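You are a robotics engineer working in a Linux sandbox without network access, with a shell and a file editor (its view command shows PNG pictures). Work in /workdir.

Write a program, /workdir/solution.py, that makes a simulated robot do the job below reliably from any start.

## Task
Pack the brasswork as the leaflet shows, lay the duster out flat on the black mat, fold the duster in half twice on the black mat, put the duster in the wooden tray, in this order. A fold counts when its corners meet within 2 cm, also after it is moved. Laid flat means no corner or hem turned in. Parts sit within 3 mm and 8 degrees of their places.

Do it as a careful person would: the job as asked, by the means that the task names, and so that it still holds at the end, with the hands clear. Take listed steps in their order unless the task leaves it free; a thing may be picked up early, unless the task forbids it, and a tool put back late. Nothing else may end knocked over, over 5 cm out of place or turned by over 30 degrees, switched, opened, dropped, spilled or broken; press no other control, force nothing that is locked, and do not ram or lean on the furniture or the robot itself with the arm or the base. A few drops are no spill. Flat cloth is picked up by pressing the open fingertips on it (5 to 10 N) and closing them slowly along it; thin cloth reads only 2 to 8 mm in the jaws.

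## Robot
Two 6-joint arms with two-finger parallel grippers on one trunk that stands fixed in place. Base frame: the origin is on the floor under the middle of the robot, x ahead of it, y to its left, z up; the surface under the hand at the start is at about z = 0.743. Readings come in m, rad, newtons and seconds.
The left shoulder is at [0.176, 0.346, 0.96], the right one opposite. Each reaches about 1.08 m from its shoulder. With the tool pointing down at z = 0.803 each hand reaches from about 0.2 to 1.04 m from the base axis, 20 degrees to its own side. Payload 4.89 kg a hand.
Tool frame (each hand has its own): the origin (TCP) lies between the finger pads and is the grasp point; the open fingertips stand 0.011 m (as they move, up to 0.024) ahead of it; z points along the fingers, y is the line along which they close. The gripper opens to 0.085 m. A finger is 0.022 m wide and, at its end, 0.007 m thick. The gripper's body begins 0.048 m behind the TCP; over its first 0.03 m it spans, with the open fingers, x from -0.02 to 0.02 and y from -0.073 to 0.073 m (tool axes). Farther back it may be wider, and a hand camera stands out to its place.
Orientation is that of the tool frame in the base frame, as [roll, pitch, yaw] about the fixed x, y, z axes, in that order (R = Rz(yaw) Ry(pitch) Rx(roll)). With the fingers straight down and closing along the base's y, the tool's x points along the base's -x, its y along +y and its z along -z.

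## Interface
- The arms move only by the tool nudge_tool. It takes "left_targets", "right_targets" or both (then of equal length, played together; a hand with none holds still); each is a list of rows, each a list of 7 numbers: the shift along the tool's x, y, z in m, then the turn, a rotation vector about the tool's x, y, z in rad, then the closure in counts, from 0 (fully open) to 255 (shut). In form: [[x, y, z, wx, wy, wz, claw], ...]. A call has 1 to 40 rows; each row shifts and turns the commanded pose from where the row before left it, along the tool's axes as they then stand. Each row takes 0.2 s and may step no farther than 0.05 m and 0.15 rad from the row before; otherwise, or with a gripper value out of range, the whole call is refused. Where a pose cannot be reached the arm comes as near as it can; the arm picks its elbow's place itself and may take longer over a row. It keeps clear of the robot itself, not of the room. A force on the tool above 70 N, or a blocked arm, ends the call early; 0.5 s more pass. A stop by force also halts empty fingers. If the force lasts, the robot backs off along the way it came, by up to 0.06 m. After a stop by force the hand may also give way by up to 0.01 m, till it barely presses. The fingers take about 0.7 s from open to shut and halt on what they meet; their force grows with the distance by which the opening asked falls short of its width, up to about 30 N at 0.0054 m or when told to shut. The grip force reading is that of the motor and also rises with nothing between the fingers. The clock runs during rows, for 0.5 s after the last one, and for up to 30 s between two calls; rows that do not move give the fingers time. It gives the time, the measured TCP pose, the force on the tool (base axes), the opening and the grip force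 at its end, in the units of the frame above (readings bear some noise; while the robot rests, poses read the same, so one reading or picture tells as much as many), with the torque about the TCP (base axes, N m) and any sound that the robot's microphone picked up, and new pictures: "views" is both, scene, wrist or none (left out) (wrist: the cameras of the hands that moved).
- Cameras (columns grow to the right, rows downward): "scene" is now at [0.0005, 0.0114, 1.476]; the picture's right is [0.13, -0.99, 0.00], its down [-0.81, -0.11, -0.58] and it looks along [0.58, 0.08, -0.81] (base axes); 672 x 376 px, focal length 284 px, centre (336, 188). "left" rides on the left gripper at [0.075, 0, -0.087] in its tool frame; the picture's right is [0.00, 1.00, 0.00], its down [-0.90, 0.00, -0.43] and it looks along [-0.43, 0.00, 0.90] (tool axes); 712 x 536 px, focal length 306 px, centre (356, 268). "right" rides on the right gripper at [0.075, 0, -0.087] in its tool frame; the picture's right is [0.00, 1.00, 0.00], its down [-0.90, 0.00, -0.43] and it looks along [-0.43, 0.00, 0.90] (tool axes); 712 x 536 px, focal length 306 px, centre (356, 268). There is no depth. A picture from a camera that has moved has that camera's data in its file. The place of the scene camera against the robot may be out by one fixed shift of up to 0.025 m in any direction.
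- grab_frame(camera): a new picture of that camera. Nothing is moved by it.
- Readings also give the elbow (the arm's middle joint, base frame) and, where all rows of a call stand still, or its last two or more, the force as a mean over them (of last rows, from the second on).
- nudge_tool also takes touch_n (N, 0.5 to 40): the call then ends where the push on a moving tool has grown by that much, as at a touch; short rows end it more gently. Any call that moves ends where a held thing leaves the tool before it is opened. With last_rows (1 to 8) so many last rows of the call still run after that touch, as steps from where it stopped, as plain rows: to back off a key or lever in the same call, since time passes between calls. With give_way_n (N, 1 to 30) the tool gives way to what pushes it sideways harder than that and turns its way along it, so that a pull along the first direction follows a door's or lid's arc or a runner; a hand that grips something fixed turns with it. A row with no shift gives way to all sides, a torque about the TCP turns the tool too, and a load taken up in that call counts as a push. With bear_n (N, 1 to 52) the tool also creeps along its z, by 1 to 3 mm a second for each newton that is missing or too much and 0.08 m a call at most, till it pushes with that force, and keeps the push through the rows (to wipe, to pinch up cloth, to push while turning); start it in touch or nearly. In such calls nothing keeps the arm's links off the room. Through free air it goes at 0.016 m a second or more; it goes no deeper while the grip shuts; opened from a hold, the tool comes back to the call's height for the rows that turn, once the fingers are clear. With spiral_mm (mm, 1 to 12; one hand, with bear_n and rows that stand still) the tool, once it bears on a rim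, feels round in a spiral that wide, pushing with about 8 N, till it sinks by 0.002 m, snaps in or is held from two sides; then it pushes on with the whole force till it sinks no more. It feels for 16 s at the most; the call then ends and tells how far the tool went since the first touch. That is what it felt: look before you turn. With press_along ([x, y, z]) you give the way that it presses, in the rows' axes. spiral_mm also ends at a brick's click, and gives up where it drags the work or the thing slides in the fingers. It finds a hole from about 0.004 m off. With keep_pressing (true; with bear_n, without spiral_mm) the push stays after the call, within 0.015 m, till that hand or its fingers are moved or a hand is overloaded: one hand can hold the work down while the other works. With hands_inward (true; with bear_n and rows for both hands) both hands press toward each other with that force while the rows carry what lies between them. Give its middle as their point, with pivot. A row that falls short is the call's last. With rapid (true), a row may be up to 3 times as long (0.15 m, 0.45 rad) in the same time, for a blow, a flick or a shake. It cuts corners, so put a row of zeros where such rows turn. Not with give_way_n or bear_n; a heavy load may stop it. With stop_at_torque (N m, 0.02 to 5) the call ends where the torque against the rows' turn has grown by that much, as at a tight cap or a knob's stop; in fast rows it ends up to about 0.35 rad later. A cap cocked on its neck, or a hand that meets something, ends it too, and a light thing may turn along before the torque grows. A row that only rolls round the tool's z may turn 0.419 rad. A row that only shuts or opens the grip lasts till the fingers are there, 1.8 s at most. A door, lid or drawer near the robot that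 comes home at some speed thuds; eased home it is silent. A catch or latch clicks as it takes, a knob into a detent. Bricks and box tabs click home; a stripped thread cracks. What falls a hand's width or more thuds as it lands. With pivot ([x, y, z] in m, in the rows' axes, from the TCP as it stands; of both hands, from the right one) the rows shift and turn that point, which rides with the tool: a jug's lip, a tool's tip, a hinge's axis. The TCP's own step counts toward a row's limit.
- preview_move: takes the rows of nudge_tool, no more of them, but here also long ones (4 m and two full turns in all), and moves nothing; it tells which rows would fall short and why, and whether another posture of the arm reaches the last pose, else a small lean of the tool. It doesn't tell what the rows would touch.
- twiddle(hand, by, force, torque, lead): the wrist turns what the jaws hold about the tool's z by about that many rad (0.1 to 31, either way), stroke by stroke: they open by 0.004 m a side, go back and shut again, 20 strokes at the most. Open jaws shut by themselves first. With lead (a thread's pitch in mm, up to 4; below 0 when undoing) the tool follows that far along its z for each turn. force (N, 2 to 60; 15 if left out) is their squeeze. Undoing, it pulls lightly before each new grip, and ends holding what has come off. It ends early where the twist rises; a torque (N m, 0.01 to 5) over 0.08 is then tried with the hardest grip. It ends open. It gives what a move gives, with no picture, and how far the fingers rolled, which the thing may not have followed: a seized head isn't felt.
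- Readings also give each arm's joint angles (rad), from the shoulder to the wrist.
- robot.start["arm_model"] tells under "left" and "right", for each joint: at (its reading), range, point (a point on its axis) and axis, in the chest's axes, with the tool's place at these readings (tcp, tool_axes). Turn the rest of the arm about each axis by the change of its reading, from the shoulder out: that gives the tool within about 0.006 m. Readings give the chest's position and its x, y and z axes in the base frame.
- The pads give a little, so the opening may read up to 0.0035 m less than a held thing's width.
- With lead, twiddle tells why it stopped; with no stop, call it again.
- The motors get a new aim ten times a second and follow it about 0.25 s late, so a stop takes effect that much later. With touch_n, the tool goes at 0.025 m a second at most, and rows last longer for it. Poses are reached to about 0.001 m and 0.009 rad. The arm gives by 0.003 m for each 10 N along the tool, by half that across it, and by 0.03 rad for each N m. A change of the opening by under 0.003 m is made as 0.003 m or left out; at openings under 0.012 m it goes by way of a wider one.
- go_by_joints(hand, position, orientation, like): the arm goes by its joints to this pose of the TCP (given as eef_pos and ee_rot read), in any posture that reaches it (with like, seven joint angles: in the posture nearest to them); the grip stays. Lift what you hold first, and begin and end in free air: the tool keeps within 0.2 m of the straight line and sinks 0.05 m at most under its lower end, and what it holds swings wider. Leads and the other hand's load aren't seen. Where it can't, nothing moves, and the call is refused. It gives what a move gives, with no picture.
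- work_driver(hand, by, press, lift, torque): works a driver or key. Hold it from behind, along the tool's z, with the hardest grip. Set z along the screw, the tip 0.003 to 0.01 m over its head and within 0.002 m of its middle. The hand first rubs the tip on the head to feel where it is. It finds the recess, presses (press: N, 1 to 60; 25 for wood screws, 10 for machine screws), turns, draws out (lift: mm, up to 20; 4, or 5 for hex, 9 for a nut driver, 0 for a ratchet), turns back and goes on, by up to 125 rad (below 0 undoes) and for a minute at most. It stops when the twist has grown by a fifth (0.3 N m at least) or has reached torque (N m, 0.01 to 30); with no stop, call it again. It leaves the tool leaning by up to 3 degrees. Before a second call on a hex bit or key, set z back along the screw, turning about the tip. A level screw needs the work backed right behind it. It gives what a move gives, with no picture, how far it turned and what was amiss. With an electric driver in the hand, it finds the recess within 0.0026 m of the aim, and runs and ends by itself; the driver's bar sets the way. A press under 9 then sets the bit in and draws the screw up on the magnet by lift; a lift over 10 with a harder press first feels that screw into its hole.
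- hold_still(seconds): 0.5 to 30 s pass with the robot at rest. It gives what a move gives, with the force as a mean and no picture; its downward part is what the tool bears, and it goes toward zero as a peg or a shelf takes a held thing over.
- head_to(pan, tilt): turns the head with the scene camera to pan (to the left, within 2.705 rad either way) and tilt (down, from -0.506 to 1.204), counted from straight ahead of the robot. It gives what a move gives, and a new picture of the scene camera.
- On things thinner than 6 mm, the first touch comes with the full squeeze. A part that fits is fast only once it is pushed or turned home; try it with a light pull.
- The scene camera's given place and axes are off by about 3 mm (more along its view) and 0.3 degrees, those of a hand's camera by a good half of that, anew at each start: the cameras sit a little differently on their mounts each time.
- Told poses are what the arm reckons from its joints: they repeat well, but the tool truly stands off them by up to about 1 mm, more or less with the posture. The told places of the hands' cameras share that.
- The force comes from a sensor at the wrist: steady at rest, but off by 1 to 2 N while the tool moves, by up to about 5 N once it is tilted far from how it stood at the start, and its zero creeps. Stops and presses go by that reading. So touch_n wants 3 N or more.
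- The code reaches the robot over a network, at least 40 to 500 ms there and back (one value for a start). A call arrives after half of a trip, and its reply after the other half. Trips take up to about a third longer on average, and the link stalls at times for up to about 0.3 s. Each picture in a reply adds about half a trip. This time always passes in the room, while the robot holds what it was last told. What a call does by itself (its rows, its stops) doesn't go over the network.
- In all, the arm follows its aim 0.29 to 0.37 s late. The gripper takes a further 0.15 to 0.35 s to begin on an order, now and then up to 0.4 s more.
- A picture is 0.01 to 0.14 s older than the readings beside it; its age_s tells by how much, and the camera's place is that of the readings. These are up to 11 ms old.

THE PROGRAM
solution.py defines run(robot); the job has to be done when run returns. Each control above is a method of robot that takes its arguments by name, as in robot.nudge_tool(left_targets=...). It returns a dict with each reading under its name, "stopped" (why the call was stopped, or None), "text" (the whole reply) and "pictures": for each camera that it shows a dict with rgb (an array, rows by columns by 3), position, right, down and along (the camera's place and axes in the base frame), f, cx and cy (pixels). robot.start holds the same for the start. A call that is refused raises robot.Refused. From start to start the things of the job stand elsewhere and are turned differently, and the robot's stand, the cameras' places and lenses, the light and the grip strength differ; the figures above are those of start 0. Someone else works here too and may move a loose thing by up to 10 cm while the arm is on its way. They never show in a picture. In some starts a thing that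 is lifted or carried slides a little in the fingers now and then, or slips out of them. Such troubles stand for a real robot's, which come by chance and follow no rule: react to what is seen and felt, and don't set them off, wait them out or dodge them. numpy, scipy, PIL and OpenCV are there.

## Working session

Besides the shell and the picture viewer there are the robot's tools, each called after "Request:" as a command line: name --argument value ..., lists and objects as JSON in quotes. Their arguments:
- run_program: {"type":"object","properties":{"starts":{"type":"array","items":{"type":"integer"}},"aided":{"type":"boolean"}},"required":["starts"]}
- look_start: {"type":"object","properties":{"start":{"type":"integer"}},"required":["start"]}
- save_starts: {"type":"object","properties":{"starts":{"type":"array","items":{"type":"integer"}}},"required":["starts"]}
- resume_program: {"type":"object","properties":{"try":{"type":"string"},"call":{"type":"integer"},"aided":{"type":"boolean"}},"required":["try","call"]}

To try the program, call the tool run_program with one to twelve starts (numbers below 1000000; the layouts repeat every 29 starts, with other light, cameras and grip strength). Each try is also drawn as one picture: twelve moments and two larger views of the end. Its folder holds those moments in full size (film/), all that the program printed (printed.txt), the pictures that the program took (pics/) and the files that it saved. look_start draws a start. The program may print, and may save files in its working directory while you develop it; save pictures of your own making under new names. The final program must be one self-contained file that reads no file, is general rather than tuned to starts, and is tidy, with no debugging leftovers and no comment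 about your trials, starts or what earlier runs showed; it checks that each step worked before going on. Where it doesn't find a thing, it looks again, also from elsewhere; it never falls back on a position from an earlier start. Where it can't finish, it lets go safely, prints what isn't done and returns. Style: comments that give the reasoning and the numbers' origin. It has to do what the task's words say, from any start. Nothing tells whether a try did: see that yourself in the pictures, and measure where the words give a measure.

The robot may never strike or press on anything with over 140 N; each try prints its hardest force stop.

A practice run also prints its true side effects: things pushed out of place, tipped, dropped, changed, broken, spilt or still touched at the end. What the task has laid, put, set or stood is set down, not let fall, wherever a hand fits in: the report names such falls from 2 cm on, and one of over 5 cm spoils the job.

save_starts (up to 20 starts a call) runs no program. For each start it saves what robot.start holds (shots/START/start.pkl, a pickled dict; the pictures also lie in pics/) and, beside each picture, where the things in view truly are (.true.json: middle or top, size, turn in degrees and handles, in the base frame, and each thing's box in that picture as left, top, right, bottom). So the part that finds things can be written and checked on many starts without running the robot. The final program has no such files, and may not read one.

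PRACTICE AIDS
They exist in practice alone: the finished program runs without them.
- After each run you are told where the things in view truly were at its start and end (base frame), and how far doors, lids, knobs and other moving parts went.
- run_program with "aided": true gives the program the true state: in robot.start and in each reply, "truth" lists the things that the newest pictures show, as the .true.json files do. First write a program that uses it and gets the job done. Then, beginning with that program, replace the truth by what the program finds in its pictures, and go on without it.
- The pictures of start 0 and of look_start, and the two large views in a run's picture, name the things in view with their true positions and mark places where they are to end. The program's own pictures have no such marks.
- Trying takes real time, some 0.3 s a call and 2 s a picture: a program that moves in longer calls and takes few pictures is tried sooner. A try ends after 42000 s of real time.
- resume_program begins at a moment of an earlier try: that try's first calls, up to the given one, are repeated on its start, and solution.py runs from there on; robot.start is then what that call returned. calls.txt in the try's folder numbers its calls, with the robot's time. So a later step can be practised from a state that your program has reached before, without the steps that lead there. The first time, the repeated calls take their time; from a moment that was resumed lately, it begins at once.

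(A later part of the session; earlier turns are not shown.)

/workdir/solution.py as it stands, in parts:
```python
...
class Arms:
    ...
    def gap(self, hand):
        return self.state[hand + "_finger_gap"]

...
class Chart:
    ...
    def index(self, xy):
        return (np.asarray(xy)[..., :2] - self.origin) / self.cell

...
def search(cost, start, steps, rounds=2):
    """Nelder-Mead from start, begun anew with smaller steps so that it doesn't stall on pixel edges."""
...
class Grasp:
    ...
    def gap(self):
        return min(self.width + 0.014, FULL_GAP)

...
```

```bash
cd /workdir && cat dev/vv.py; grep -h 'DUSTER raw\|^SEE\|FOLD ' runs/034_start247/log.txt | cut -c1-150; ls runs/034_start244/*.pkl | wc -l; sed -n '/^FOLD1/,/^FOLD2/p' runs/034_start247/log.txt | grep -v preview | sed "s/'press_along': \[[^]]*\]//" | awk '/skim|True\) \{/{exit} {print}' | cut -c1-190
```

```text
import sys,pickle,numpy as np,cv2
D=sys.argv[1]; ims=[]
for v in sys.argv[2:]:
    p=pickle.load(open(f'{D}/v{int(v):02d}.pkl','rb')); im=np.ascontiguousarray(p['pic']['rgb'][::-1,::-1,::-1][40:420,130:590]); cv2.putText(im,v,(10,30),0,1,(0,0,255),2); ims.append(im)
while len(ims)%3: ims.append(ims[0]*0)
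cv2.imwrite('/tmp/m.png',np.vstack([np.hstack(ims[i:i+3]) for i in range(0,len(ims),3)]))
SEE v03 [580,-202] [672,-553] [1037,-462] [940,-94] area 0.973 yaw 0.26
SEE v04 [615,-95] [662,-469] [1032,-426] [981,-49] area 0.977 yaw 0.13
SEE v05 [666,167] [674,-213] [1049,-204] [1033,175] area 0.975 yaw 0.03
SEE v06 [398,178] [408,-201] [784,-196] [773,181] area 0.983 yaw 0.02
SEE v07 [393,245] [391,-135] [769,-144] [765,237] area 0.984 yaw -0.01
FOLD True 
DUSTER raw [393,248,744] [391,-133,744] [385,-123,745] [405,251,747] top 0.763 open 0.51 MISS 03:13 12:12
SEE v12 [393,249] [384,-131] [574,-156] [577,238] area 0.502 yaw -0.04
FOLD False 
DUSTER raw [394,247,744] [401,-126,744] [389,-126,753] [399,244,748] top 0.765 open 0.49 MISS 03:7 12:15
SEE v14 [394,244] [389,-133] [567,-143] [581,235] area 0.487 yaw -0.03
FOLD False 
DUSTER raw [394,247,744] [408,-114,744] [398,-125,744] [399,244,748] top 0.772 open 0.47 MISS 03:7 12:15
SEE v16 [394,245] [398,-126] [555,-118] [582,235] area 0.463 yaw -0.02
FOLD True 
DUSTER raw [394,247,744] [416,161,751] [399,186,755] [400,245,746] top 0.784 open 0.22 MISS 03:7 12:30 01:89 23:60 max 89
SEE v21 [393,266] [384,88] [588,93] [590,226] area 0.220 yaw -0.06
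SEE v24 [428,-218] [401,-442] [603,-452] [610,-242] area 0.295 yaw -0.08
23
FOLD1
  #106 nudge_tool  L[15] [0.5364 0.4961 1.0013] F[-0.1, -0.4, 0.6] gap 0.0853 t=207.7
  #107 nudge_tool  R[10] [ 0.4364 -0.1202  0.7707] F[-0.5, -0.8, 0.4] gap 0.0525 t=210.5
  #108 nudge_tool {'bear_n': 12, } R[7] [ 0.4366 -0.1209  0.7668] F[-1.6, -3.0, 11.2] gap 0.0531 t=212.8
  #109 nudge_tool {'bear_n': 12, } R[3] [ 0.4367 -0.1201  0.7666] F[-1.8, -2.9, 11.0] gap 0.0531 t=214.3
  #110 nudge_tool {'bear_n': 12, } R[3] [ 0.4369 -0.1197  0.7661] F[-1.8, -1.7, 11.1] gap 0.0531 t=215.8
  #111 nudge_tool {'bear_n': 12, } R[3] [ 0.4364 -0.1193  0.7662] F[-1.7, -1.0, 11.3] gap 0.0528 t=217.3
  #112 nudge_tool {'bear_n': 12, } R[4] [ 0.4364 -0.1135  0.7682] F[-3.3, -9.9, 13.6] gap 0.0371 t=219.0
  #113 nudge_tool {'bear_n': 12, } R[3] [ 0.4362 -0.107   0.7692] F[-5.8, -13.3, 15.1] gap 0.0249 t=220.5
  #114 nudge_tool  R[1] [ 0.4363 -0.1045  0.7694] F[-2.9, -6.8, 8.2] gap 0.0241 t=221.6
  #115 nudge_tool  R[8] [ 0.4354 -0.0948  0.7708] F[-0.1, -1.3, 2.8] gap 0.0061 t=224.1
  #116 nudge_tool  R[2] [ 0.4352 -0.0948  0.7707] F[-0.9, -1.4, 1.7] gap 0.0061 t=225.4
TAKE True 
  #117 nudge_tool  L[18] [ 0.556  -0.1353  0.7734] F[-0.6, 0.3, 1.0] gap 0.0525 t=229.9
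  #118 nudge_tool {'bear_n': 12, } L[7] [ 0.5554 -0.1349  0.7671] F[-3.5, -2.7, 11.0] gap 0.0531 t=232.2
  #119 nudge_tool {'bear_n': 12, } L[3] [ 0.555  -0.1344  0.7671] F[-4.4, -2.1, 12.2] gap 0.0528 t=233.7
  #120 nudge_tool {'bear_n': 12, } L[3] [ 0.5554 -0.1328  0.7667] F[-1.3, -3.5, 10.1] gap 0.0528 t=235.2
  #121 nudge_tool {'bear_n': 12, } L[3] [ 0.5556 -0.133   0.7667] F[-2.4, -1.3, 10.7] gap 0.0528 t=236.7
  #122 nudge_tool {'bear_n': 12, } L[3] [ 0.5555 -0.1317  0.7666] F[0.3, 0.6, 11.7] gap 0.0531 t=238.2
  #123 nudge_tool {'bear_n': 12, } L[4] [ 0.5563 -0.1248  0.7694] F[-0.1, 0.1, 13.8] gap 0.0365 t=239.8
  #124 nudge_tool {'bear_n': 12, } L[3] [ 0.5565 -0.1186  0.7707] F[2.2, -0.1, 11.0] gap 0.0232 t=241.3
  #125 nudge_tool  L[1] [ 0.5565 -0.1182  0.7707] F[0.9, -0.5, 9.8] gap 0.0232 t=242.4
  #126 nudge_tool  L[8] [ 0.556  -0.1113  0.771 ] F[-0.3, -6.2, 7.9] gap 0.0000 t=244.9
  #127 nudge_tool  L[2] [ 0.556  -0.1111  0.7709] F[-1.3, -6.3, 10.5] gap 0.0000 t=246.2
TAKE False 
  #128 nudge_tool  L[1] [ 0.5558 -0.1046  0.7738] F[-0.2, -0.7, 0.6] gap 0.0000 R[1] [ 0.4373 -0.096   0.7751] F[-1.1, -0.6, 0.0] gap 0.0061 t=247.3
  #129 nudge_tool  L[7] [ 0.556  -0.1291  0.7769] F[0.1, -0.6, 0.0] gap 0.0452 R[7] [ 0.4366 -0.1149  0.7779] F[-0.8, -0.5, 0.4] gap 0.0447 t=249.6
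  #130 nudge_tool  L[3] [ 0.5557 -0.1291  0.8405] F[-0.2, 0.0, -0.3] gap 0.0452 R[3] [ 0.4362 -0.1148  0.8394] F[-1.0, -1.2, 0.5] gap 0.0447 t=251.1
FOLD False 
  #131 grab_frame {'camera': 'right'}
DUSTER raw [394,247,744] [401,-126,744] [389,-126,753] [399,244,748] top 0.765 open 0.49 MISS 03:7 12:15
  #133 nudge_tool  L[11] [0.44   0.0494 1.0117] F[0.3, -0.1, 0.4] gap 0.0853 R[11] [ 0.5362 -0.3443  0.9995] F[-1.1, 0.1, 0.3] gap 0.0447 t=255.5
  #134 grab_frame {'camera': 'left'}
SEE v14 [394,244] [389,-133] [567,-143] [581,235] area 0.487 yaw -0.03
DUSTER  [394,247,744] [401,-126,744] [389,-126,753] [399,244,748] top 0.765 open 0.49 MISS 03:7 12:15
  #136 nudge_tool  L[15] [0.535  0.4962 1.0003] F[0.1, -0.8, 0.1] gap 0.0853 t=260.2
  #137 nudge_tool  R[10] [ 0.4424 -0.1045  0.7705] F[-0.6, -0.8, 0.6] gap 0.0519 t=263.1
  #138 nudge_tool {'bear_n': 12, } R[7] [ 0.4427 -0.1042  0.7669] F[-1.4, -2.4, 11.6] gap 0.0528 t=265.4
  #139 nudge_tool {'bear_n': 12, } R[3] [ 0.4429 -0.1039  0.7668] F[-1.0, -2.2, 11.6] gap 0.0528 t=266.9
  #140 nudge_tool {'bear_n': 12, } R[3] [ 0.443  -0.1037  0.7665] F[-1.5, -2.1, 11.4] gap 0.0528 t=268.4
  #141 nudge_tool {'bear_n': 12, } R[3] [ 0.443  -0.1032  0.7661] F[-3.5, -2.6, 13.6] gap 0.0528 t=269.9
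  #142 nudge_tool {'bear_n': 12, } R[4] [ 0.4425 -0.0973  0.7682] F[-1.8, -10.2, 12.2] gap 0.0371 t=271.6
  #143 nudge_tool {'bear_n': 12, } R[3] [ 0.4419 -0.0897  0.7694] F[-4.3, -11.2, 12.4] gap 0.0244 t=273.1
  #144 nudge_tool  R[1] [ 0.4423 -0.0877  0.7696] F[-1.7, -3.8, 4.9] gap 0.0232 t=274.2
  #145 nudge_tool  R[8] [ 0.4417 -0.0777  0.7703] F[-4.9, -2.0, 13.9] gap 0.0032 t=276.7
  #146 nudge_tool  R[2] [ 0.4414 -0.0782  0.7707] F[-0.8, -1.1, 1.2] gap 0.0032 t=278.0
TAKE True 
  #147 nudge_tool  L[18] [ 0.5488 -0.1284  0.771 ] F[0.3, -0.5, 1.1] gap 0.0519 t=282.5
  #148 nudge_tool {'bear_n': 12, } L[7] [ 0.5481 -0.1301  0.7666] F[-2.6, -2.9, 11.9] gap 0.0531 t=284.8
  #149 nudge_tool {'bear_n': 12, } L[3] [ 0.5484 -0.1284  0.7671] F[-3.4, -2.9, 13.3] gap 0.0528 t=286.2
  #150 nudge_tool {'bear_n': 12, } L[3] [ 0.5485 -0.1278  0.7669] F[-3.2, -2.6, 13.3] gap 0.0528 t=287.8
  #151 nudge_tool {'bear_n': 12, } L[4] [ 0.549  -0.1227  0.7692] F[-1.8, -11.0, 13.4] gap 0.0365 t=289.4
  #152 nudge_tool {'bear_n': 12, } L[3] [ 0.5493 -0.1143  0.77  ] F[0.6, -11.8, 12.1] gap 0.0241 t=290.9
  #153 nudge_tool  L[1] [ 0.5489 -0.1128  0.7703] F[0.1, -9.3, 9.4] gap 0.0241 t=292.0
  #154 nudge_tool  L[8] [ 0.5492 -0.1033  0.7707] F[1.0, -7.6, 9.6] gap 0.0000 t=294.5
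  #155 nudge_tool  L[2] [ 0.549  -0.1031  0.7707] F[1.3, -6.0, 10.0] gap 0.0000 t=295.8
TAKE False 
  #156 nudge_tool  L[1] [ 0.5482 -0.0985  0.7738] F[-0.3, -1.0, -0.3] gap 0.0000 R[1] [ 0.4438 -0.0783  0.7766] F[-0.5, -1.1, 0.5] gap 0.0032 t=297.1 STOP: stopped in row 1 (left hand): the 
  #157 nudge_tool  L[7] [ 0.5486 -0.1237  0.7759] F[0.2, -0.1, 0.0] gap 0.0452 R[7] [ 0.4428 -0.0992  0.777 ] F[-0.7, -0.6, 0.3] gap 0.0455 t=299.4
  #158 nudge_tool  L[3] [ 0.5484 -0.1236  0.8415] F[-0.6, -0.8, -0.1] gap 0.0452 R[3] [ 0.4427 -0.0994  0.8402] F[-0.7, -0.8, -0.3] gap 0.0455 t=300.9
FOLD False 
  #159 grab_frame {'camera': 'right'}
DUSTER raw [394,247,744] [408,-114,744] [398,-125,744] [399,244,748] top 0.772 open 0.47 MISS 03:7 12:15
  #161 nudge_tool  L[11] [0.4413 0.0512 1.011 ] F[0.4, 0.0, 1.0] gap 0.0853 R[11] [ 0.5354 -0.3427  1.0012] F[-0.2, 0.6, 0.3] gap 0.0455 t=305.5
  #162 grab_frame {'camera': 'left'}
SEE v16 [394,245] [398,-126] [555,-118] [582,235] area 0.463 yaw -0.02
DUSTER  [394,247,744] [408,-114,744] [398,-125,744] [399,244,748] top 0.772 open 0.47 MISS 03:7 12:15
  #164 nudge_tool  L[15] [0.5365 0.4965 1.0014] F[0.4, -0.2, 0.2] gap 0.0853 t=310.2
  #165 nudge_tool  R[10] [ 0.4513 -0.0937  0.7698] F[-0.6, -0.9, 0.4] gap 0.0525 t=313.1
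  #166 nudge_tool {'bear_n': 12, } R[7] [ 0.4515 -0.0938  0.7668] F[-2.3, -2.6, 13.1] gap 0.0531 t=315.4
  #167 nudge_tool {'bear_n': 12, } R[3] [ 0.4514 -0.0928  0.7668] F[-2.6, -2.7, 13.2] gap 0.0531 t=316.9
  #168 nudge_tool {'bear_n': 12, } R[3] [ 0.4516 -0.0925  0.7663] F[-3.0, -2.0, 12.4] gap 0.0531 t=318.4
  #169 nudge_tool {'bear_n': 12, } R[4] [ 0.4514 -0.0872  0.7686] F[-3.0, -8.7, 13.2] gap 0.0368 t=320.1
  #170 nudge_tool {'bear_n': 12, } R[3] [ 0.4505 -0.0791  0.7696] F[-4.0, -9.1, 14.5] gap 0.0235 t=322.2
  #171 nudge_tool  R[1] [ 0.4509 -0.0779  0.7698] F[-3.7, -5.0, 10.0] gap 0.0229 t=323.3
  #172 nudge_tool  R[8] [ 0.4517 -0.0686  0.7706] F[-6.7, -6.2, 20.6] gap 0.0041 t=325.8
  #173 nudge_tool  R[2] [ 0.4512 -0.0681  0.7712] F[0.3, -1.9, 4.9] gap 0.0041 t=327.1
TAKE True 
  #174 nudge_tool  L[17] [ 0.5374 -0.1047  0.7707] F[0.2, -0.5, 0.6] gap 0.0525 t=331.4
  #175 nudge_tool {'bear_n': 12, } L[7] [ 0.5366 -0.1048  0.7672] F[-1.2, -0.6, 11.2] gap 0.0531 t=333.7
  #176 nudge_tool {'bear_n': 12, } L[4] [ 0.5376 -0.1003  0.7698] F[-0.2, -11.1, 13.8] gap 0.0371 t=335.6
  #177 nudge_tool {'bear_n': 12, } L[3] [ 0.5378 -0.0917  0.7709] F[-0.4, -12.4, 12.7] gap 0.0244 t=337.1
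  #178 nudge_tool  L[1] [ 0.5377 -0.09    0.7712] F[0.5, -8.1, 8.0] gap 0.0241 t=338.2
  #179 nudge_tool  L[8] [ 0.5374 -0.0806  0.7707] F[0.8, -7.7, 10.0] gap 0.0081 t=340.7
  #180 nudge_tool  L[2] [ 0.5374 -0.0805  0.7708] F[1.2, -7.3, 9.3] gap 0.0081 t=342.0
TAKE True 
  #181 nudge_tool  L[7] [ 0.5422 -0.0127  0.8526] F[-2.4, -0.5, -0.2] gap 0.0032 R[7] [ 0.4498 -0.0054  0.8526] F[3.1, -1.9, -0.3] gap 0.0041 t=344.3
  #182 grab_frame {'camera': 'right'}
  #183 nudge_tool  L[7] [0.5506 0.0883 0.8837] F[-10.2, -0.2, 1.5] gap 0.0029 R[7] [0.4492 0.0955 0.8843] F[10.2, -2.0, -1.4] gap 0.0035 t=347.0
  #184 nudge_tool  L[10] [0.5584 0.1895 0.784 ] F[-24.3, -1.1, 4.7] gap 0.0029 R[10] [0.4497 0.1957 0.7846] F[24.3, -2.2, -1.1] gap 0.0035 t=349.9
  #185 nudge_tool  L[6] [0.5702 0.2132 0.7816] F[-0.3, -0.9, -0.1] gap 0.0447 R[6] [0.4372 0.2198 0.7809] F[-0.1, -0.9, 0.4] gap 0.0447 t=352.0
  #186 nudge_tool  L[2] [0.5692 0.2134 0.8399] F[-0.1, -0.6, -0.2] gap 0.0447 R[2] [0.4376 0.2199 0.8393] F[-0.6, -1.0, -0.2] gap 0.0447 t=353.3
FOLD True 
  #187 grab_frame {'camera': 'right'}
DUSTER raw [394,247,744] [416,161,751] [399,186,755] [400,245,746] top 0.784 open 0.22 MISS 03:7 12:30 01:89 23:60 max 89
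```

```bash
cd /workdir && python - <<'EOF'
import pickle,numpy as np,cv2
ims=[]
for s,vs in ((244,(10,11,12)),(254,(11,12,13)),(247,(12,13,15))):
    for v in vs:
        p=pickle.load(open(f'runs/034_start{s}/v{v:02d}.pkl','rb')); im=cv2.resize(np.ascontiguousarray(p['pic']['rgb'][::-1,::-1,::-1]),None,fx=.75,fy=.75); cv2.putText(im,f'{s} {v}',(10,30),0,1,(0,0,255),2); ims.append(im)
cv2.imwrite('/tmp/m.png',np.vstack([np.hstack(ims[i:i+3]) for i in range(0,len(ims),3)]))
EOF
```

```text
(no output)
```

View /tmp/m.png

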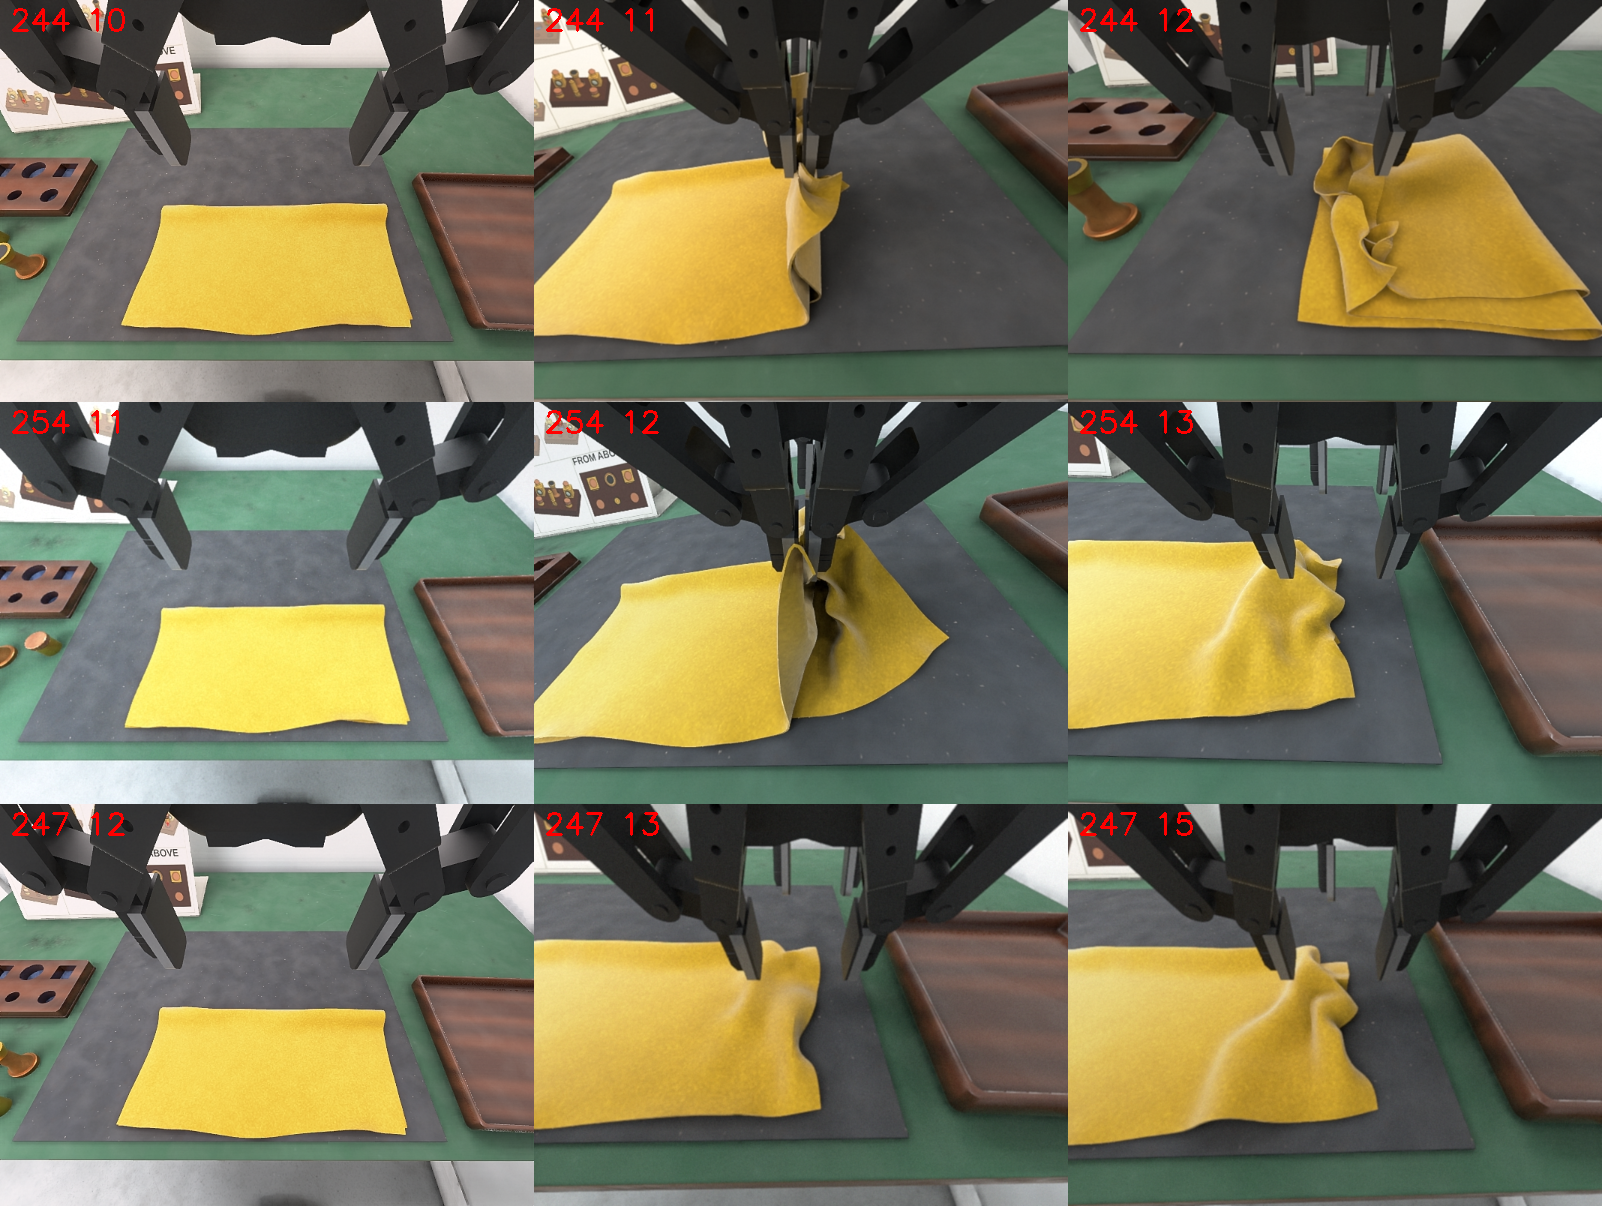

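```bash
cd /workdir && cat > dev/f2.py <<'EOF'
import sys,re,glob,numpy as np
g=lambda l:np.array([eval(x) for x in re.findall(r'\[[-\d,]+\]',l)]).astype(float)
f=lambda v:'('+','.join('%d'%round(x) for x in v)+')'
for D in sys.argv[1:]:
    try: L=open(D+'/log.txt').read().split('\n')
    except: continue
    if 'FOLD1' not in L: continue
    k=L.index('FOLD1'); pre=[l for l in L[:k] if l.startswith('DUSTER')]; B=g(pre[-1]) if pre else None
    out=[]; j=k; seg=[]
    for j in range(k,len(L)):
        l=L[j]
        if 'nudge' in l: seg.append(l)
        if l.startswith('TAKE'):
            bear=[s for s in seg if 'bear_n' in s]
            F=lambda s:eval(re.search(r'F(\[.*?\])',s).group(1)); gap=lambda s:float(re.search(r'gap ([\d.]+)',s).group(1))*1000
            still=[s for s in bear if gap(s)>45]
            out.append('%s n%d fy%+d/%+d g%.1f fz%d'%('R' if ' R[' in seg[-1] else 'L',len(still),F(bear[-2])[1],F(bear[-1])[1],gap(seg[-1]),F(seg[-1])[2])); seg=[]
        if l.startswith('FOLD '): break
    post=[x for x in L[j:] if x.startswith('DUSTER')]
    C=g(post[0]) if post else None
    print(D[5:8],D[-3:],'st',f((B[2]-B[1])[:2]) if B is not None else '', ' | '.join(out), L[j][5:10], ''.join(f((C[k]-C[0])[:2]) for k in (1,2)) if C is not None else '')
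EOF
python dev/f2.py runs/021* runs/02[3-8]* runs/034*; diff <(grep -A3 '^SINGLE\|^QUARTER' runs/023_start70/solution.py) <(grep -A3 '^SINGLE\|^QUARTER' src/f_duster.py)
```

```text
021 t58 st (-8,8) R n3 fy-5/-4 g5.2 fz2 | L n3 fy-6/-4 g5.2 fz9 True  (4,-6)(-3,2)
021 t59 st (-11,8) R n5 fy+1/-2 g4.8 fz7 | L n3 fy+0/-1 g3.2 fz8 True  (6,4)(-5,4)
021 t60 st (-5,6) R n4 fy+1/+0 g11.6 fz1 False (14,-364)(1,-368)
021 t61 st (-3,6) R n5 fy+2/+0 g6.4 fz2 | L n4 fy+0/-1 g1.6 fz6 True  (-9,-18)(-6,-6)
021 t62 st (-25,13) R n3 fy-4/-5 g8.4 fz8 | L n5 fy-2/-4 g8.7 fz6 True  (23,5)(-1,7)
021 t63 st (-8,7) R n3 fy-5/-5 g6.4 fz7 | L n5 fy+0/-3 g3.6 fz9 True  (-4,3)(-8,14)
021 t64 st (-7,7) R n3 fy-3/-3 g10.5 fz9 False (16,-360)(7,-393)
021 t65 st (-6,9) R n3 fy+0/-3 g6.8 fz2 | L n4 fy+1/-2 g2.2 fz9 True  (-3,-7)(-9,-8)
021 t66 st (-10,8) R n5 fy+0/+0 g4.5 fz0 | L n3 fy+0/+0 g5.1 fz8 True  (14,10)(1,9)
021 t67 st (-2,8) R n3 fy-5/+1 g4.7 fz46 | L n3 fy-3/-5 g3.9 fz8 True  (-4,-13)(-6,0)
021 t68 st (-15,10) R n3 fy+0/+0 g5.3 fz20 | L n3 fy-5/-5 g3.5 fz8 True  (16,11)(0,12)
021 t69 st (-21,15) R n3 fy-3/-3 g7.2 fz6 | L n4 fy+0/-2 g7.6 fz9 True  (15,16)(1,18)
023 t70 st (-4,3) R n3 fy-1/-4 g4.9 fz5 | L n1 fy-3/-12 g1.9 fz5 True  (13,-12)(25,24)
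023 t71 st (-4,2) R n3 fy-2/-3 g4.8 fz7 | L n2 fy-2/-6 g2.4 fz7 True  (16,-13)(12,12)
023 t72 st (-4,2) R n3 fy-1/+0 g6.4 fz7 | L n1 fy-1/-11 g7.2 fz10 True  (9,2)(5,8)
023 t73 st (-1,2) R n3 fy-3/-4 g5.9 fz2 | L n4 fy+0/+0 g2.7 fz9 True  (-8,2)(-9,5)
023 t74 st (-3,-1) R n5 fy+1/+0 g6.8 fz10 | L n4 fy+0/+0 g2.9 fz7 True  (6,-10)(6,4)
023 t75 st (-5,2) R n5 fy+1/+0 g6.4 fz6 | L n4 fy+0/+0 g1.6 fz7 True  (8,-11)(9,7)
023 t76 st (0,1) R n3 fy-1/-5 g3.2 fz16 | L n3 fy+0/-4 g2.7 fz6 True  (9,-14)(9,11)
023 t77 st (-3,2) R n5 fy+2/+0 g3.6 fz9 | L n1 fy+0/-11 g2.2 fz7 True  (17,-3)(10,14)
0a1,9
> SINGLE, DOUBLE, THICK = Gather(1, 0.035, 12, 0.013), Gather(2, 0.043, 12, 0.023), Gather(4, 0.065, 14, 0.0)
> 
> 
> @dataclass
> --
> QUARTER = Fold(DOUBLE, ((NEAR_RIGHT, NEAR_LEFT), (FAR_RIGHT, FAR_LEFT)), along=(0.06, 0.025), short=(0.003, 0.003),
>                pitch=(0.32, -0.26), arc=0.11, gap=0.045, stagger=0.0)
> 
> Traceback (most recent call last):
  File "/workdir/dev/f2.py", line 17, in <module>
    out.append('%s n%d fy%+d/%+d g%.1f fz%d'%('R' if ' R[' in seg[-1] else 'L',len(still),F(bear[-2])[1],F(bear[-1])[1],gap(seg[-1]),F(seg[-1])[2])); seg=[]
                                                                                            ~~~~^^^^
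IndexError: list index out of range
```

```bash
cd /workdir && sed -i "s/            still=\[s for s in bear if gap(s)>45\]/            if len(bear)<2: out.append('short'); seg=[]; continue\n            still=[s for s in bear if gap(s)>45]/" dev/f2.py && python dev/f2.py runs/02[3-8]* runs/034* | tail -n +9; for r in 023_start70 024* 025* 026* 027* 028_start222; do f=$(ls -d runs/$r | head -1); echo $f; grep -h -A1 'Gather(1\|^QUARTER\|^DOUBLE' $f/solution.py | cut -c1-170 | grep -v '^$\|^--'; done 2>/dev/null | head -50
```

```text
023 t78 st (8,7) R n4 fy+0/+0 g2.4 fz8 | short False 
023 t80 st (-7,2) R n3 fy+0/-2 g2.7 fz9 | L n2 fy-3/-1 g8.3 fz6 True  (10,-5)(3,5)
023 t81 st (-2,0) R n3 fy-1/-2 g6.6 fz10 | L n1 fy+5/-9 g4.6 fz6 True  (-5,-4)(-5,15)
024 108 st (-1,2) R n3 fy-2/-1 g3.2 fz6 | L n5 fy-1/-1 g2.3 fz7 False (61,-366)(20,-381)
024 110 st (-2,1) R n4 fy+0/+0 g6.5 fz8 | L n4 fy+0/+1 g3.6 fz7 True  (4,-11)(4,1)
024 111 st (0,0) R n3 fy+0/-2 g4.4 fz8 | L n3 fy+0/-3 g2.7 fz8 True  (-4,-11)(0,3)
024 113 st (-9,3) R n4 fy-2/-1 g3.7 fz2 | L n5 fy-1/+1 g11.6 fz1 True  (6,-5)(6,16)
024 t78 st (-5,2) R n5 fy+0/+0 g5.2 fz4 | L n5 fy+0/+0 g2.0 fz7 True  (7,-12)(6,2)
024 t87 st (-4,0) R n3 fy-1/+0 g3.2 fz2 | L n4 fy+0/+0 g2.4 fz9 True  (11,-13)(0,-2)
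024 t88 st (-3,1) R n4 fy+0/+0 g2.9 fz8 | L n4 fy-3/-10 g2.4 fz7 True  (4,-23)(0,1)
024 t89 st (-2,1) R n3 fy-1/-5 g8.4 fz9 | L n5 fy+1/+1 g4.5 fz8 False (43,-369)(1,-389)
024 t90 st (-2,3) R n4 fy-4/-4 g4.3 fz2 | L n5 fy-3/+0 g2.9 fz8 True  (14,6)(3,3)
024 t93 st (-1,1) R n5 fy+0/-2 g2.9 fz2 | L n5 fy+0/+0 g2.9 fz5 True  (14,-15)(9,8)
024 t94 st (-8,0) R n5 fy-10/-9 g4.8 fz4 | L n1 fy-11/-10 g2.3 fz8 True  (-2,-2)(-13,-2)
024 t96 st (-5,1) R n3 fy-4/-3 g7.6 fz7 | L n4 fy-1/-1 g4.0 fz5 True  (12,-3)(1,7)
025 116 st (-4,0) R n5 fy-10/-9 g2.6 fz7 | L n5 fy-2/-3 g2.6 fz11 False (68,-355)(18,-380)
025 117 st (-1,-2) R n4 fy-11/-1 g4.8 fz8 | L n5 fy+0/+0 g4.1 fz7 False (52,-365)(18,-386)
025 118 st (-3,1) R n4 fy+0/+0 g15.0 fz1 False (14,-378)(9,-383)
025 120 st (-3,3) R n4 fy+1/+0 g6.8 fz10 | L n1 fy-10/-9 g4.8 fz10 True  (10,4)(0,17)
025 121 st (-6,2) R n3 fy-12/-12 g4.8 fz0 | L n5 fy-4/-9 g4.3 fz8 True  (8,-3)(4,0)
025 124 st (-4,0) R n3 fy-4/+0 g4.1 fz23 | L n3 fy-5/-4 g3.5 fz8 True  (12,-17)(5,1)
025 126 st (-1,1) R n4 fy+0/-1 g7.2 fz7 | L n5 fy-2/-5 g3.2 fz9 True  (7,-4)(3,8)
025 127 st (1,0) R n4 fy+2/-1 g4.8 fz4 | L n5 fy-6/-9 g4.4 fz8 True  (-4,0)(-3,3)
025 128 st (-6,1) R n3 fy-1/-1 g3.2 fz1 | L n2 fy-10/-10 g3.6 fz8 True  (11,-16)(3,3)
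025 129 st (-7,1) R n4 fy+1/+3 g7.7 fz8 | L n5 fy+0/-7 g2.0 fz8 True  (7,-9)(7,4)
025 130 st (-4,4) R n4 fy-3/-3 g5.2 fz18 | L n5 fy-1/+0 g3.2 fz5 True  (6,-10)(3,-1)
025 137 st (-1,2) R n3 fy-1/+0 g3.0 fz2 False (38,-371)(21,-369)
026 145 st (-13,10) R n4 fy-5/-5 g4.7 fz2 | L n5 fy+2/+1 g2.7 fz9 True  (19,2)(2,6)
026 148 st (-13,11) R n4 fy+0/+0 g2.9 fz1 | L n4 fy-6/-7 g3.6 fz9 True  (14,-1)(1,13)
026 150 st (-12,8) R n5 fy-1/+0 g4.8 fz0 | L n3 fy-4/+0 g3.2 fz6 True  (14,9)(1,4)
026 154 st (-8,10) R n3 fy-4/-5 g10.4 fz4 | L n3 fy-6/-7 g4.0 fz7 True  (4,-18)(4,3)
026 156 st (-7,8) R n5 fy+0/-5 g4.8 fz17 | L n5 fy+1/+1 g4.0 fz8 True  (-1,8)(-7,11)
026 160 st (-9,11) R n4 fy-3/+0 g3.1 fz5 | L n5 fy-2/-2 g4.0 fz7 True  (21,12)(5,28)
026 164 st (-10,9) R n4 fy-5/+0 g4.5 fz47 | L n5 fy+1/-3 g2.0 fz6 True  (7,19)(-6,14)
026 165 st (-11,11) R n2 fy-1/-7 g3.7 fz3 | L n4 fy-7/+0 g3.7 fz6 True  (4,-4)(-1,14)
026 167 st (-5,8) R n5 fy+2/+0 g4.4 fz56 | L n3 fy-3/-2 g4.0 fz9 True  (13,32)(-1,29)
026 168 st  R n3 fy-5/-1 g9.5 fz2 | L n4 fy-3/+0 g2.7 fz6 True  
026 171 st (-12,7) R n5 fy+2/+0 g4.4 fz23 | L n5 fy+1/+2 g2.7 fz9 True  (16,8)(2,2)
026 173 st (-6,9) R n4 fy-1/-3 g3.0 fz1 | L n5 fy-6/-6 g2.2 fz10 True  (1,-12)(1,3)
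027 175 st (-4,2) R n4 fy+0/+0 g8.7 fz10 | L n1 fy-13/-12 g2.7 fz8 True  (20,-6)(6,3)
027 176 st (-3,7) R n5 fy+0/+0 g4.9 fz0 | L n4 fy+0/+0 g7.2 fz6 True  (18,-10)(11,2)
027 178 st (-6,8) R n3 fy-1/-11 g5.1 fz7 | L n4 fy-1/+0 g3.2 fz9 True  (9,10)(-3,12)
027 180 st (0,5) R n4 fy-1/-1 g16.7 fz24 False (7,-379)(6,-378)
027 181 st (-2,7) R n4 fy+0/-1 g5.2 fz11 | L n3 fy-11/-10 g3.2 fz6 True  (16,-12)(8,3)
027 182 st (-4,7) R n4 fy-1/+3 g15.2 fz5 False (18,-376)(6,-374)
027 183 st (-7,8) R n4 fy-4/-1 g3.9 fz-1 | L n4 fy+0/+0 g6.3 fz5 True  (13,-7)(-2,-1)
027 184 st (-3,8) R n3 fy-11/-14 g4.8 fz1 | L n5 fy+1/+0 g3.5 fz13 True  (20,-6)(6,-2)
027 186 st (-6,8) R n5 fy-5/-8 g4.8 fz2 | L n5 fy+1/-2 g2.8 fz5 True  (12,-14)(-1,-4)
027 187 st (-6,9) R n4 fy-2/-3 g4.8 fz8 | L n4 fy+1/-1 g3.2 fz8 True  (9,-3)(-3,0)
027 197 st (-3,3) R n4 fy+0/+0 g4.7 fz7 | L n5 fy-3/-5 g3.7 fz9 True  (13,-11)(2,-3)
027 198 st (-11,8) R n5 fy-3/-3 g4.8 fz4 | L n3 fy-9/-10 g3.1 fz7 True  (12,-7)(3,-6)
028 203 st (-8,7) R n4 fy+0/-1 g3.5 fz0 | L n4 fy-11/-10 g1.9 fz12 True  (6,21)(-1,13)
028 206 st (-6,6) R n5 fy+0/+1 g4.4 fz28 | L n4 fy-7/-8 g2.9 fz9 True  (3,-6)(0,-1)
028 208 st (-6,3) R n4 fy+0/+0 g4.7 fz22 | L n4 fy-2/+0 g2.9 fz6 True  (6,-15)(0,-5)
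028 214 st (-7,6) R n4 fy-1/-1 g4.9 fz1 | L n5 fy-8/-11 g6.5 fz9 True  (3,-14)(-2,-5)
028 217 st (-7,5) R n4 fy+0/+0 g4.3 fz18 | L n3 fy-11/-11 g4.3 fz10 True  (1,-10)(-6,-2)
028 218 st (-15,10) R n4 fy+0/-1 g11.6 fz6 | L n4 fy-1/+0 g8.7 fz8 True  (35,22)(6,15)
028 219 st (-8,6) R n5 fy+1/+0 g5.6 fz1 | L n4 fy+0/+1 g6.1 fz8 True  (16,-15)(7,-4)
028 220 st (-5,5) R n1 fy-12/-12 g5.2 fz8 | L n5 fy-4/-5 g3.2 fz8 True  (0,20)(1,10)
028 222 st (-2,8) R n1 fy-14/-10 g7.7 fz5 | L n5 fy-2/-2 g9.0 fz8 True  (0,-18)(0,-2)
028 224 st (0,6) R n3 fy-11/-12 g4.7 fz6 | L n5 fy-6/-9 g3.2 fz8 True  (32,20)(8,12)
028 229 st (-7,-5) R n4 fy+1/-1 g4.0 fz7 | L n5 fy+0/-8 g2.2 fz7 True  (10,-10)(4,10)
028 231 st (-1,6) R n4 fy-4/-1 g5.2 fz3 | L n4 fy-1/+0 g3.2 fz9 True  (4,-13)(3,-6)
034 244 st (-9,6) R n5 fy+0/+0 g3.2 fz18 | L n5 fy-12/-10 g2.2 fz9 True  (58,-68)(19,-59)
034 245 st (-1,5) R n4 fy+0/+4 g3.8 fz4 | L n4 fy+0/+0 g2.9 fz7 True  (4,-14)(1,-5)
034 246 st (-11,7) R n4 fy+0/-4 g4.5 fz3 | L n5 fy+1/+0 g3.6 fz10 True  (12,-3)(0,4)
034 247 st (-8,6) R n4 fy-9/-13 g6.1 fz1 | L n5 fy+0/+0 g0.0 fz10 False (7,-373)(-5,-373)
034 248 st (-9,6) R n4 fy-3/+0 g5.3 fz15 | L n4 fy-7/-10 g2.6 fz9 True  (11,-15)(3,-4)
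034 249 st (-11,7) R n3 fy-6/-11 g5.0 fz1 | L n4 fy-5/-9 g4.3 fz9 True  (13,-16)(1,-7)
034 250 st (-4,6) R n4 fy-3/-3 g4.7 fz4 | L n3 fy-10/-5 g3.7 fz10 True  (3,-9)(-3,1)
034 251 st (-6,8) R n4 fy+2/+1 g4.3 fz19 | L n4 fy-8/-10 g2.9 fz10 True  (10,-11)(0,-6)
034 252 st (-8,5) R n5 fy+1/+0 g4.8 fz3 | L n5 fy+1/+0 g2.7 fz9 True  (15,-9)(3,1)
034 253 st (-2,7) R n1 fy-13/-13 g4.0 fz0 | L n4 fy-10/-12 g6.5 fz9 True  (10,-13)(10,13)
034 254 st (-5,6) R n5 fy+3/+3 g3.2 fz9 | L n5 fy+0/-9 g2.4 fz7 False (63,-365)(19,-375)
034 255 st (-5,8) R n4 fy+0/+0 g4.5 fz18 | L n4 fy+0/+0 g3.9 fz7 True  (7,-14)(1,-4)
runs/023_start70
runs/024_start108
runs/025_start116
runs/026_start145
runs/027_start175
runs/028_start222
```

```bash
cd /workdir && for d in 021_start60 021_start64 024_start108 024_start89 025_start116 025_start117 025_start118 025_start137 027_start180 027_start182 026_start167 028_start218 028_start224; do echo "== $d: $(sed -n '/^FOLD1/,/^FOLD2/p' runs/$d/log.txt | python -c "
import sys,re,numpy as np
o=[]
for l in sys.stdin:
    if l.startswith(('TAKE','FOLD ')): o.append(l[0]+l[5])
    if l.startswith('SLIDE'): o.append('slide')
    if l.startswith('DUSTER') and 'note' not in l:
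        C=np.array([eval(x) for x in re.findall(r'\[[-\d,]+\]',l)]); o.append(''.join('(%d,%d)'%tuple((C[k]-C[0])[:2]) for k in (1,2)))
print(' '.join(o))")"; done; python - <<'EOF'
import re,glob,numpy as np
g=lambda l:np.array([eval(x) for x in re.findall(r'\[[-\d,]+\]',l)]).astype(float)
R=[]
for D in sorted(glob.glob('/workdir/runs/02[78]_*')+glob.glob('/workdir/runs/034*')):
    L=open(D+'/log.txt').read().split('\n')
    if 'FOLD1' not in L: continue
    a=L.index('FLAT'); b=L.index('FOLD1')
    F=g([l for l in L[:a] if l.startswith('DUSTER')][-1]); H=g([l for l in L[:b] if l.startswith('SEE')][-1]); T=g([l for l in L[:b] if l.startswith('DUSTER')][-1])
    R.append(np.r_[H[2]-(F[1,:2]+F[2,:2])/2,H[3]-(F[0,:2]+F[3,:2])/2,H[1]-T[1,:2],H[0]-T[0,:2]])
R=np.array(R); print(R.mean(0).round(1),R.std(0).round(1)); print(R[:,1].round())
EOF
```

```text
== 021_start60: TF FF (14,-364)(1,-368) TF FF (15,-364)(8,-402) TT TT (15,-363)(36,-384) FF (38,-365)(26,-430)
== 021_start64: TF FF (16,-360)(7,-393) TF FF (14,-362)(21,-424) TT TT (23,-370)(54,-386) (9,-65)(35,-82) FT (1,-28)(-10,-41)
== 024_start108: TT TT (28,-359)(31,-367) FF TT TT (62,-363)(34,-369) FF TT TT (63,-364)(35,-368) FF
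== 024_start89: TT TT (10,-377)(6,-379) FF TT TT (43,-367)(12,-382) FF TT TT (53,-360)(13,-381) FF
== 025_start116: TT TT (24,-366)(29,-372) FF TT TT (70,-352)(30,-379) FF TT TT (68,-351)(27,-376) FF
== 025_start117: TT TT (17,-348)(9,-365) FF TT TT (51,-361)(30,-376) (113,-176)(7,-64) FT (115,-171)(3,-12) (115,-171)(3,-12)
== 025_start118: TF FF TF FF TT TT (32,-368)(42,-367) FF
== 025_start137: TF FF TT TT (36,-368)(20,-365) (33,-66)(11,-38) FT (13,-22)(10,4) (13,-22)(10,4)
== 027_start180: TF FF (7,-379)(6,-378) TT TT FT (5,17)(-4,11) slide (1,12)(-6,9) (1,12)(-6,9)
== 027_start182: TF FF (18,-376)(6,-374) TF FF (18,-370)(9,-371) TT TT FT (8,10)(-4,20) (8,10)(-4,20)
== 026_start167: TT TT (11,-358)(5,-357) (4,-44)(-4,-42) FT (13,32)(-1,29) (13,32)(-1,29)
== 028_start218: TT TT FT (61,40)(29,42) (63,36)(29,39) slide (29,49)(-7,36) slide (20,48)(-8,37) (20,48)(-8,37)
== 028_start224: TT TT FT (84,31)(35,31) (98,37)(47,35) slide (101,60)(51,60) (101,60)(51,60)
[ -2.2 -17.    0.1  -2.8  -4.2   1.8  -0.1   0.7] [3.4 1.2 2.2 1.8 4.  2.5 1.2 1.6]
[-16. -18. -17. -14. -16. -18. -18. -16. -18. -18. -18. -18. -17. -16.
 -18. -20. -16. -16. -18. -17. -16. -16. -15. -16. -18. -16. -18. -18.
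 -16. -20. -16. -18. -18. -18. -18. -15.]
```

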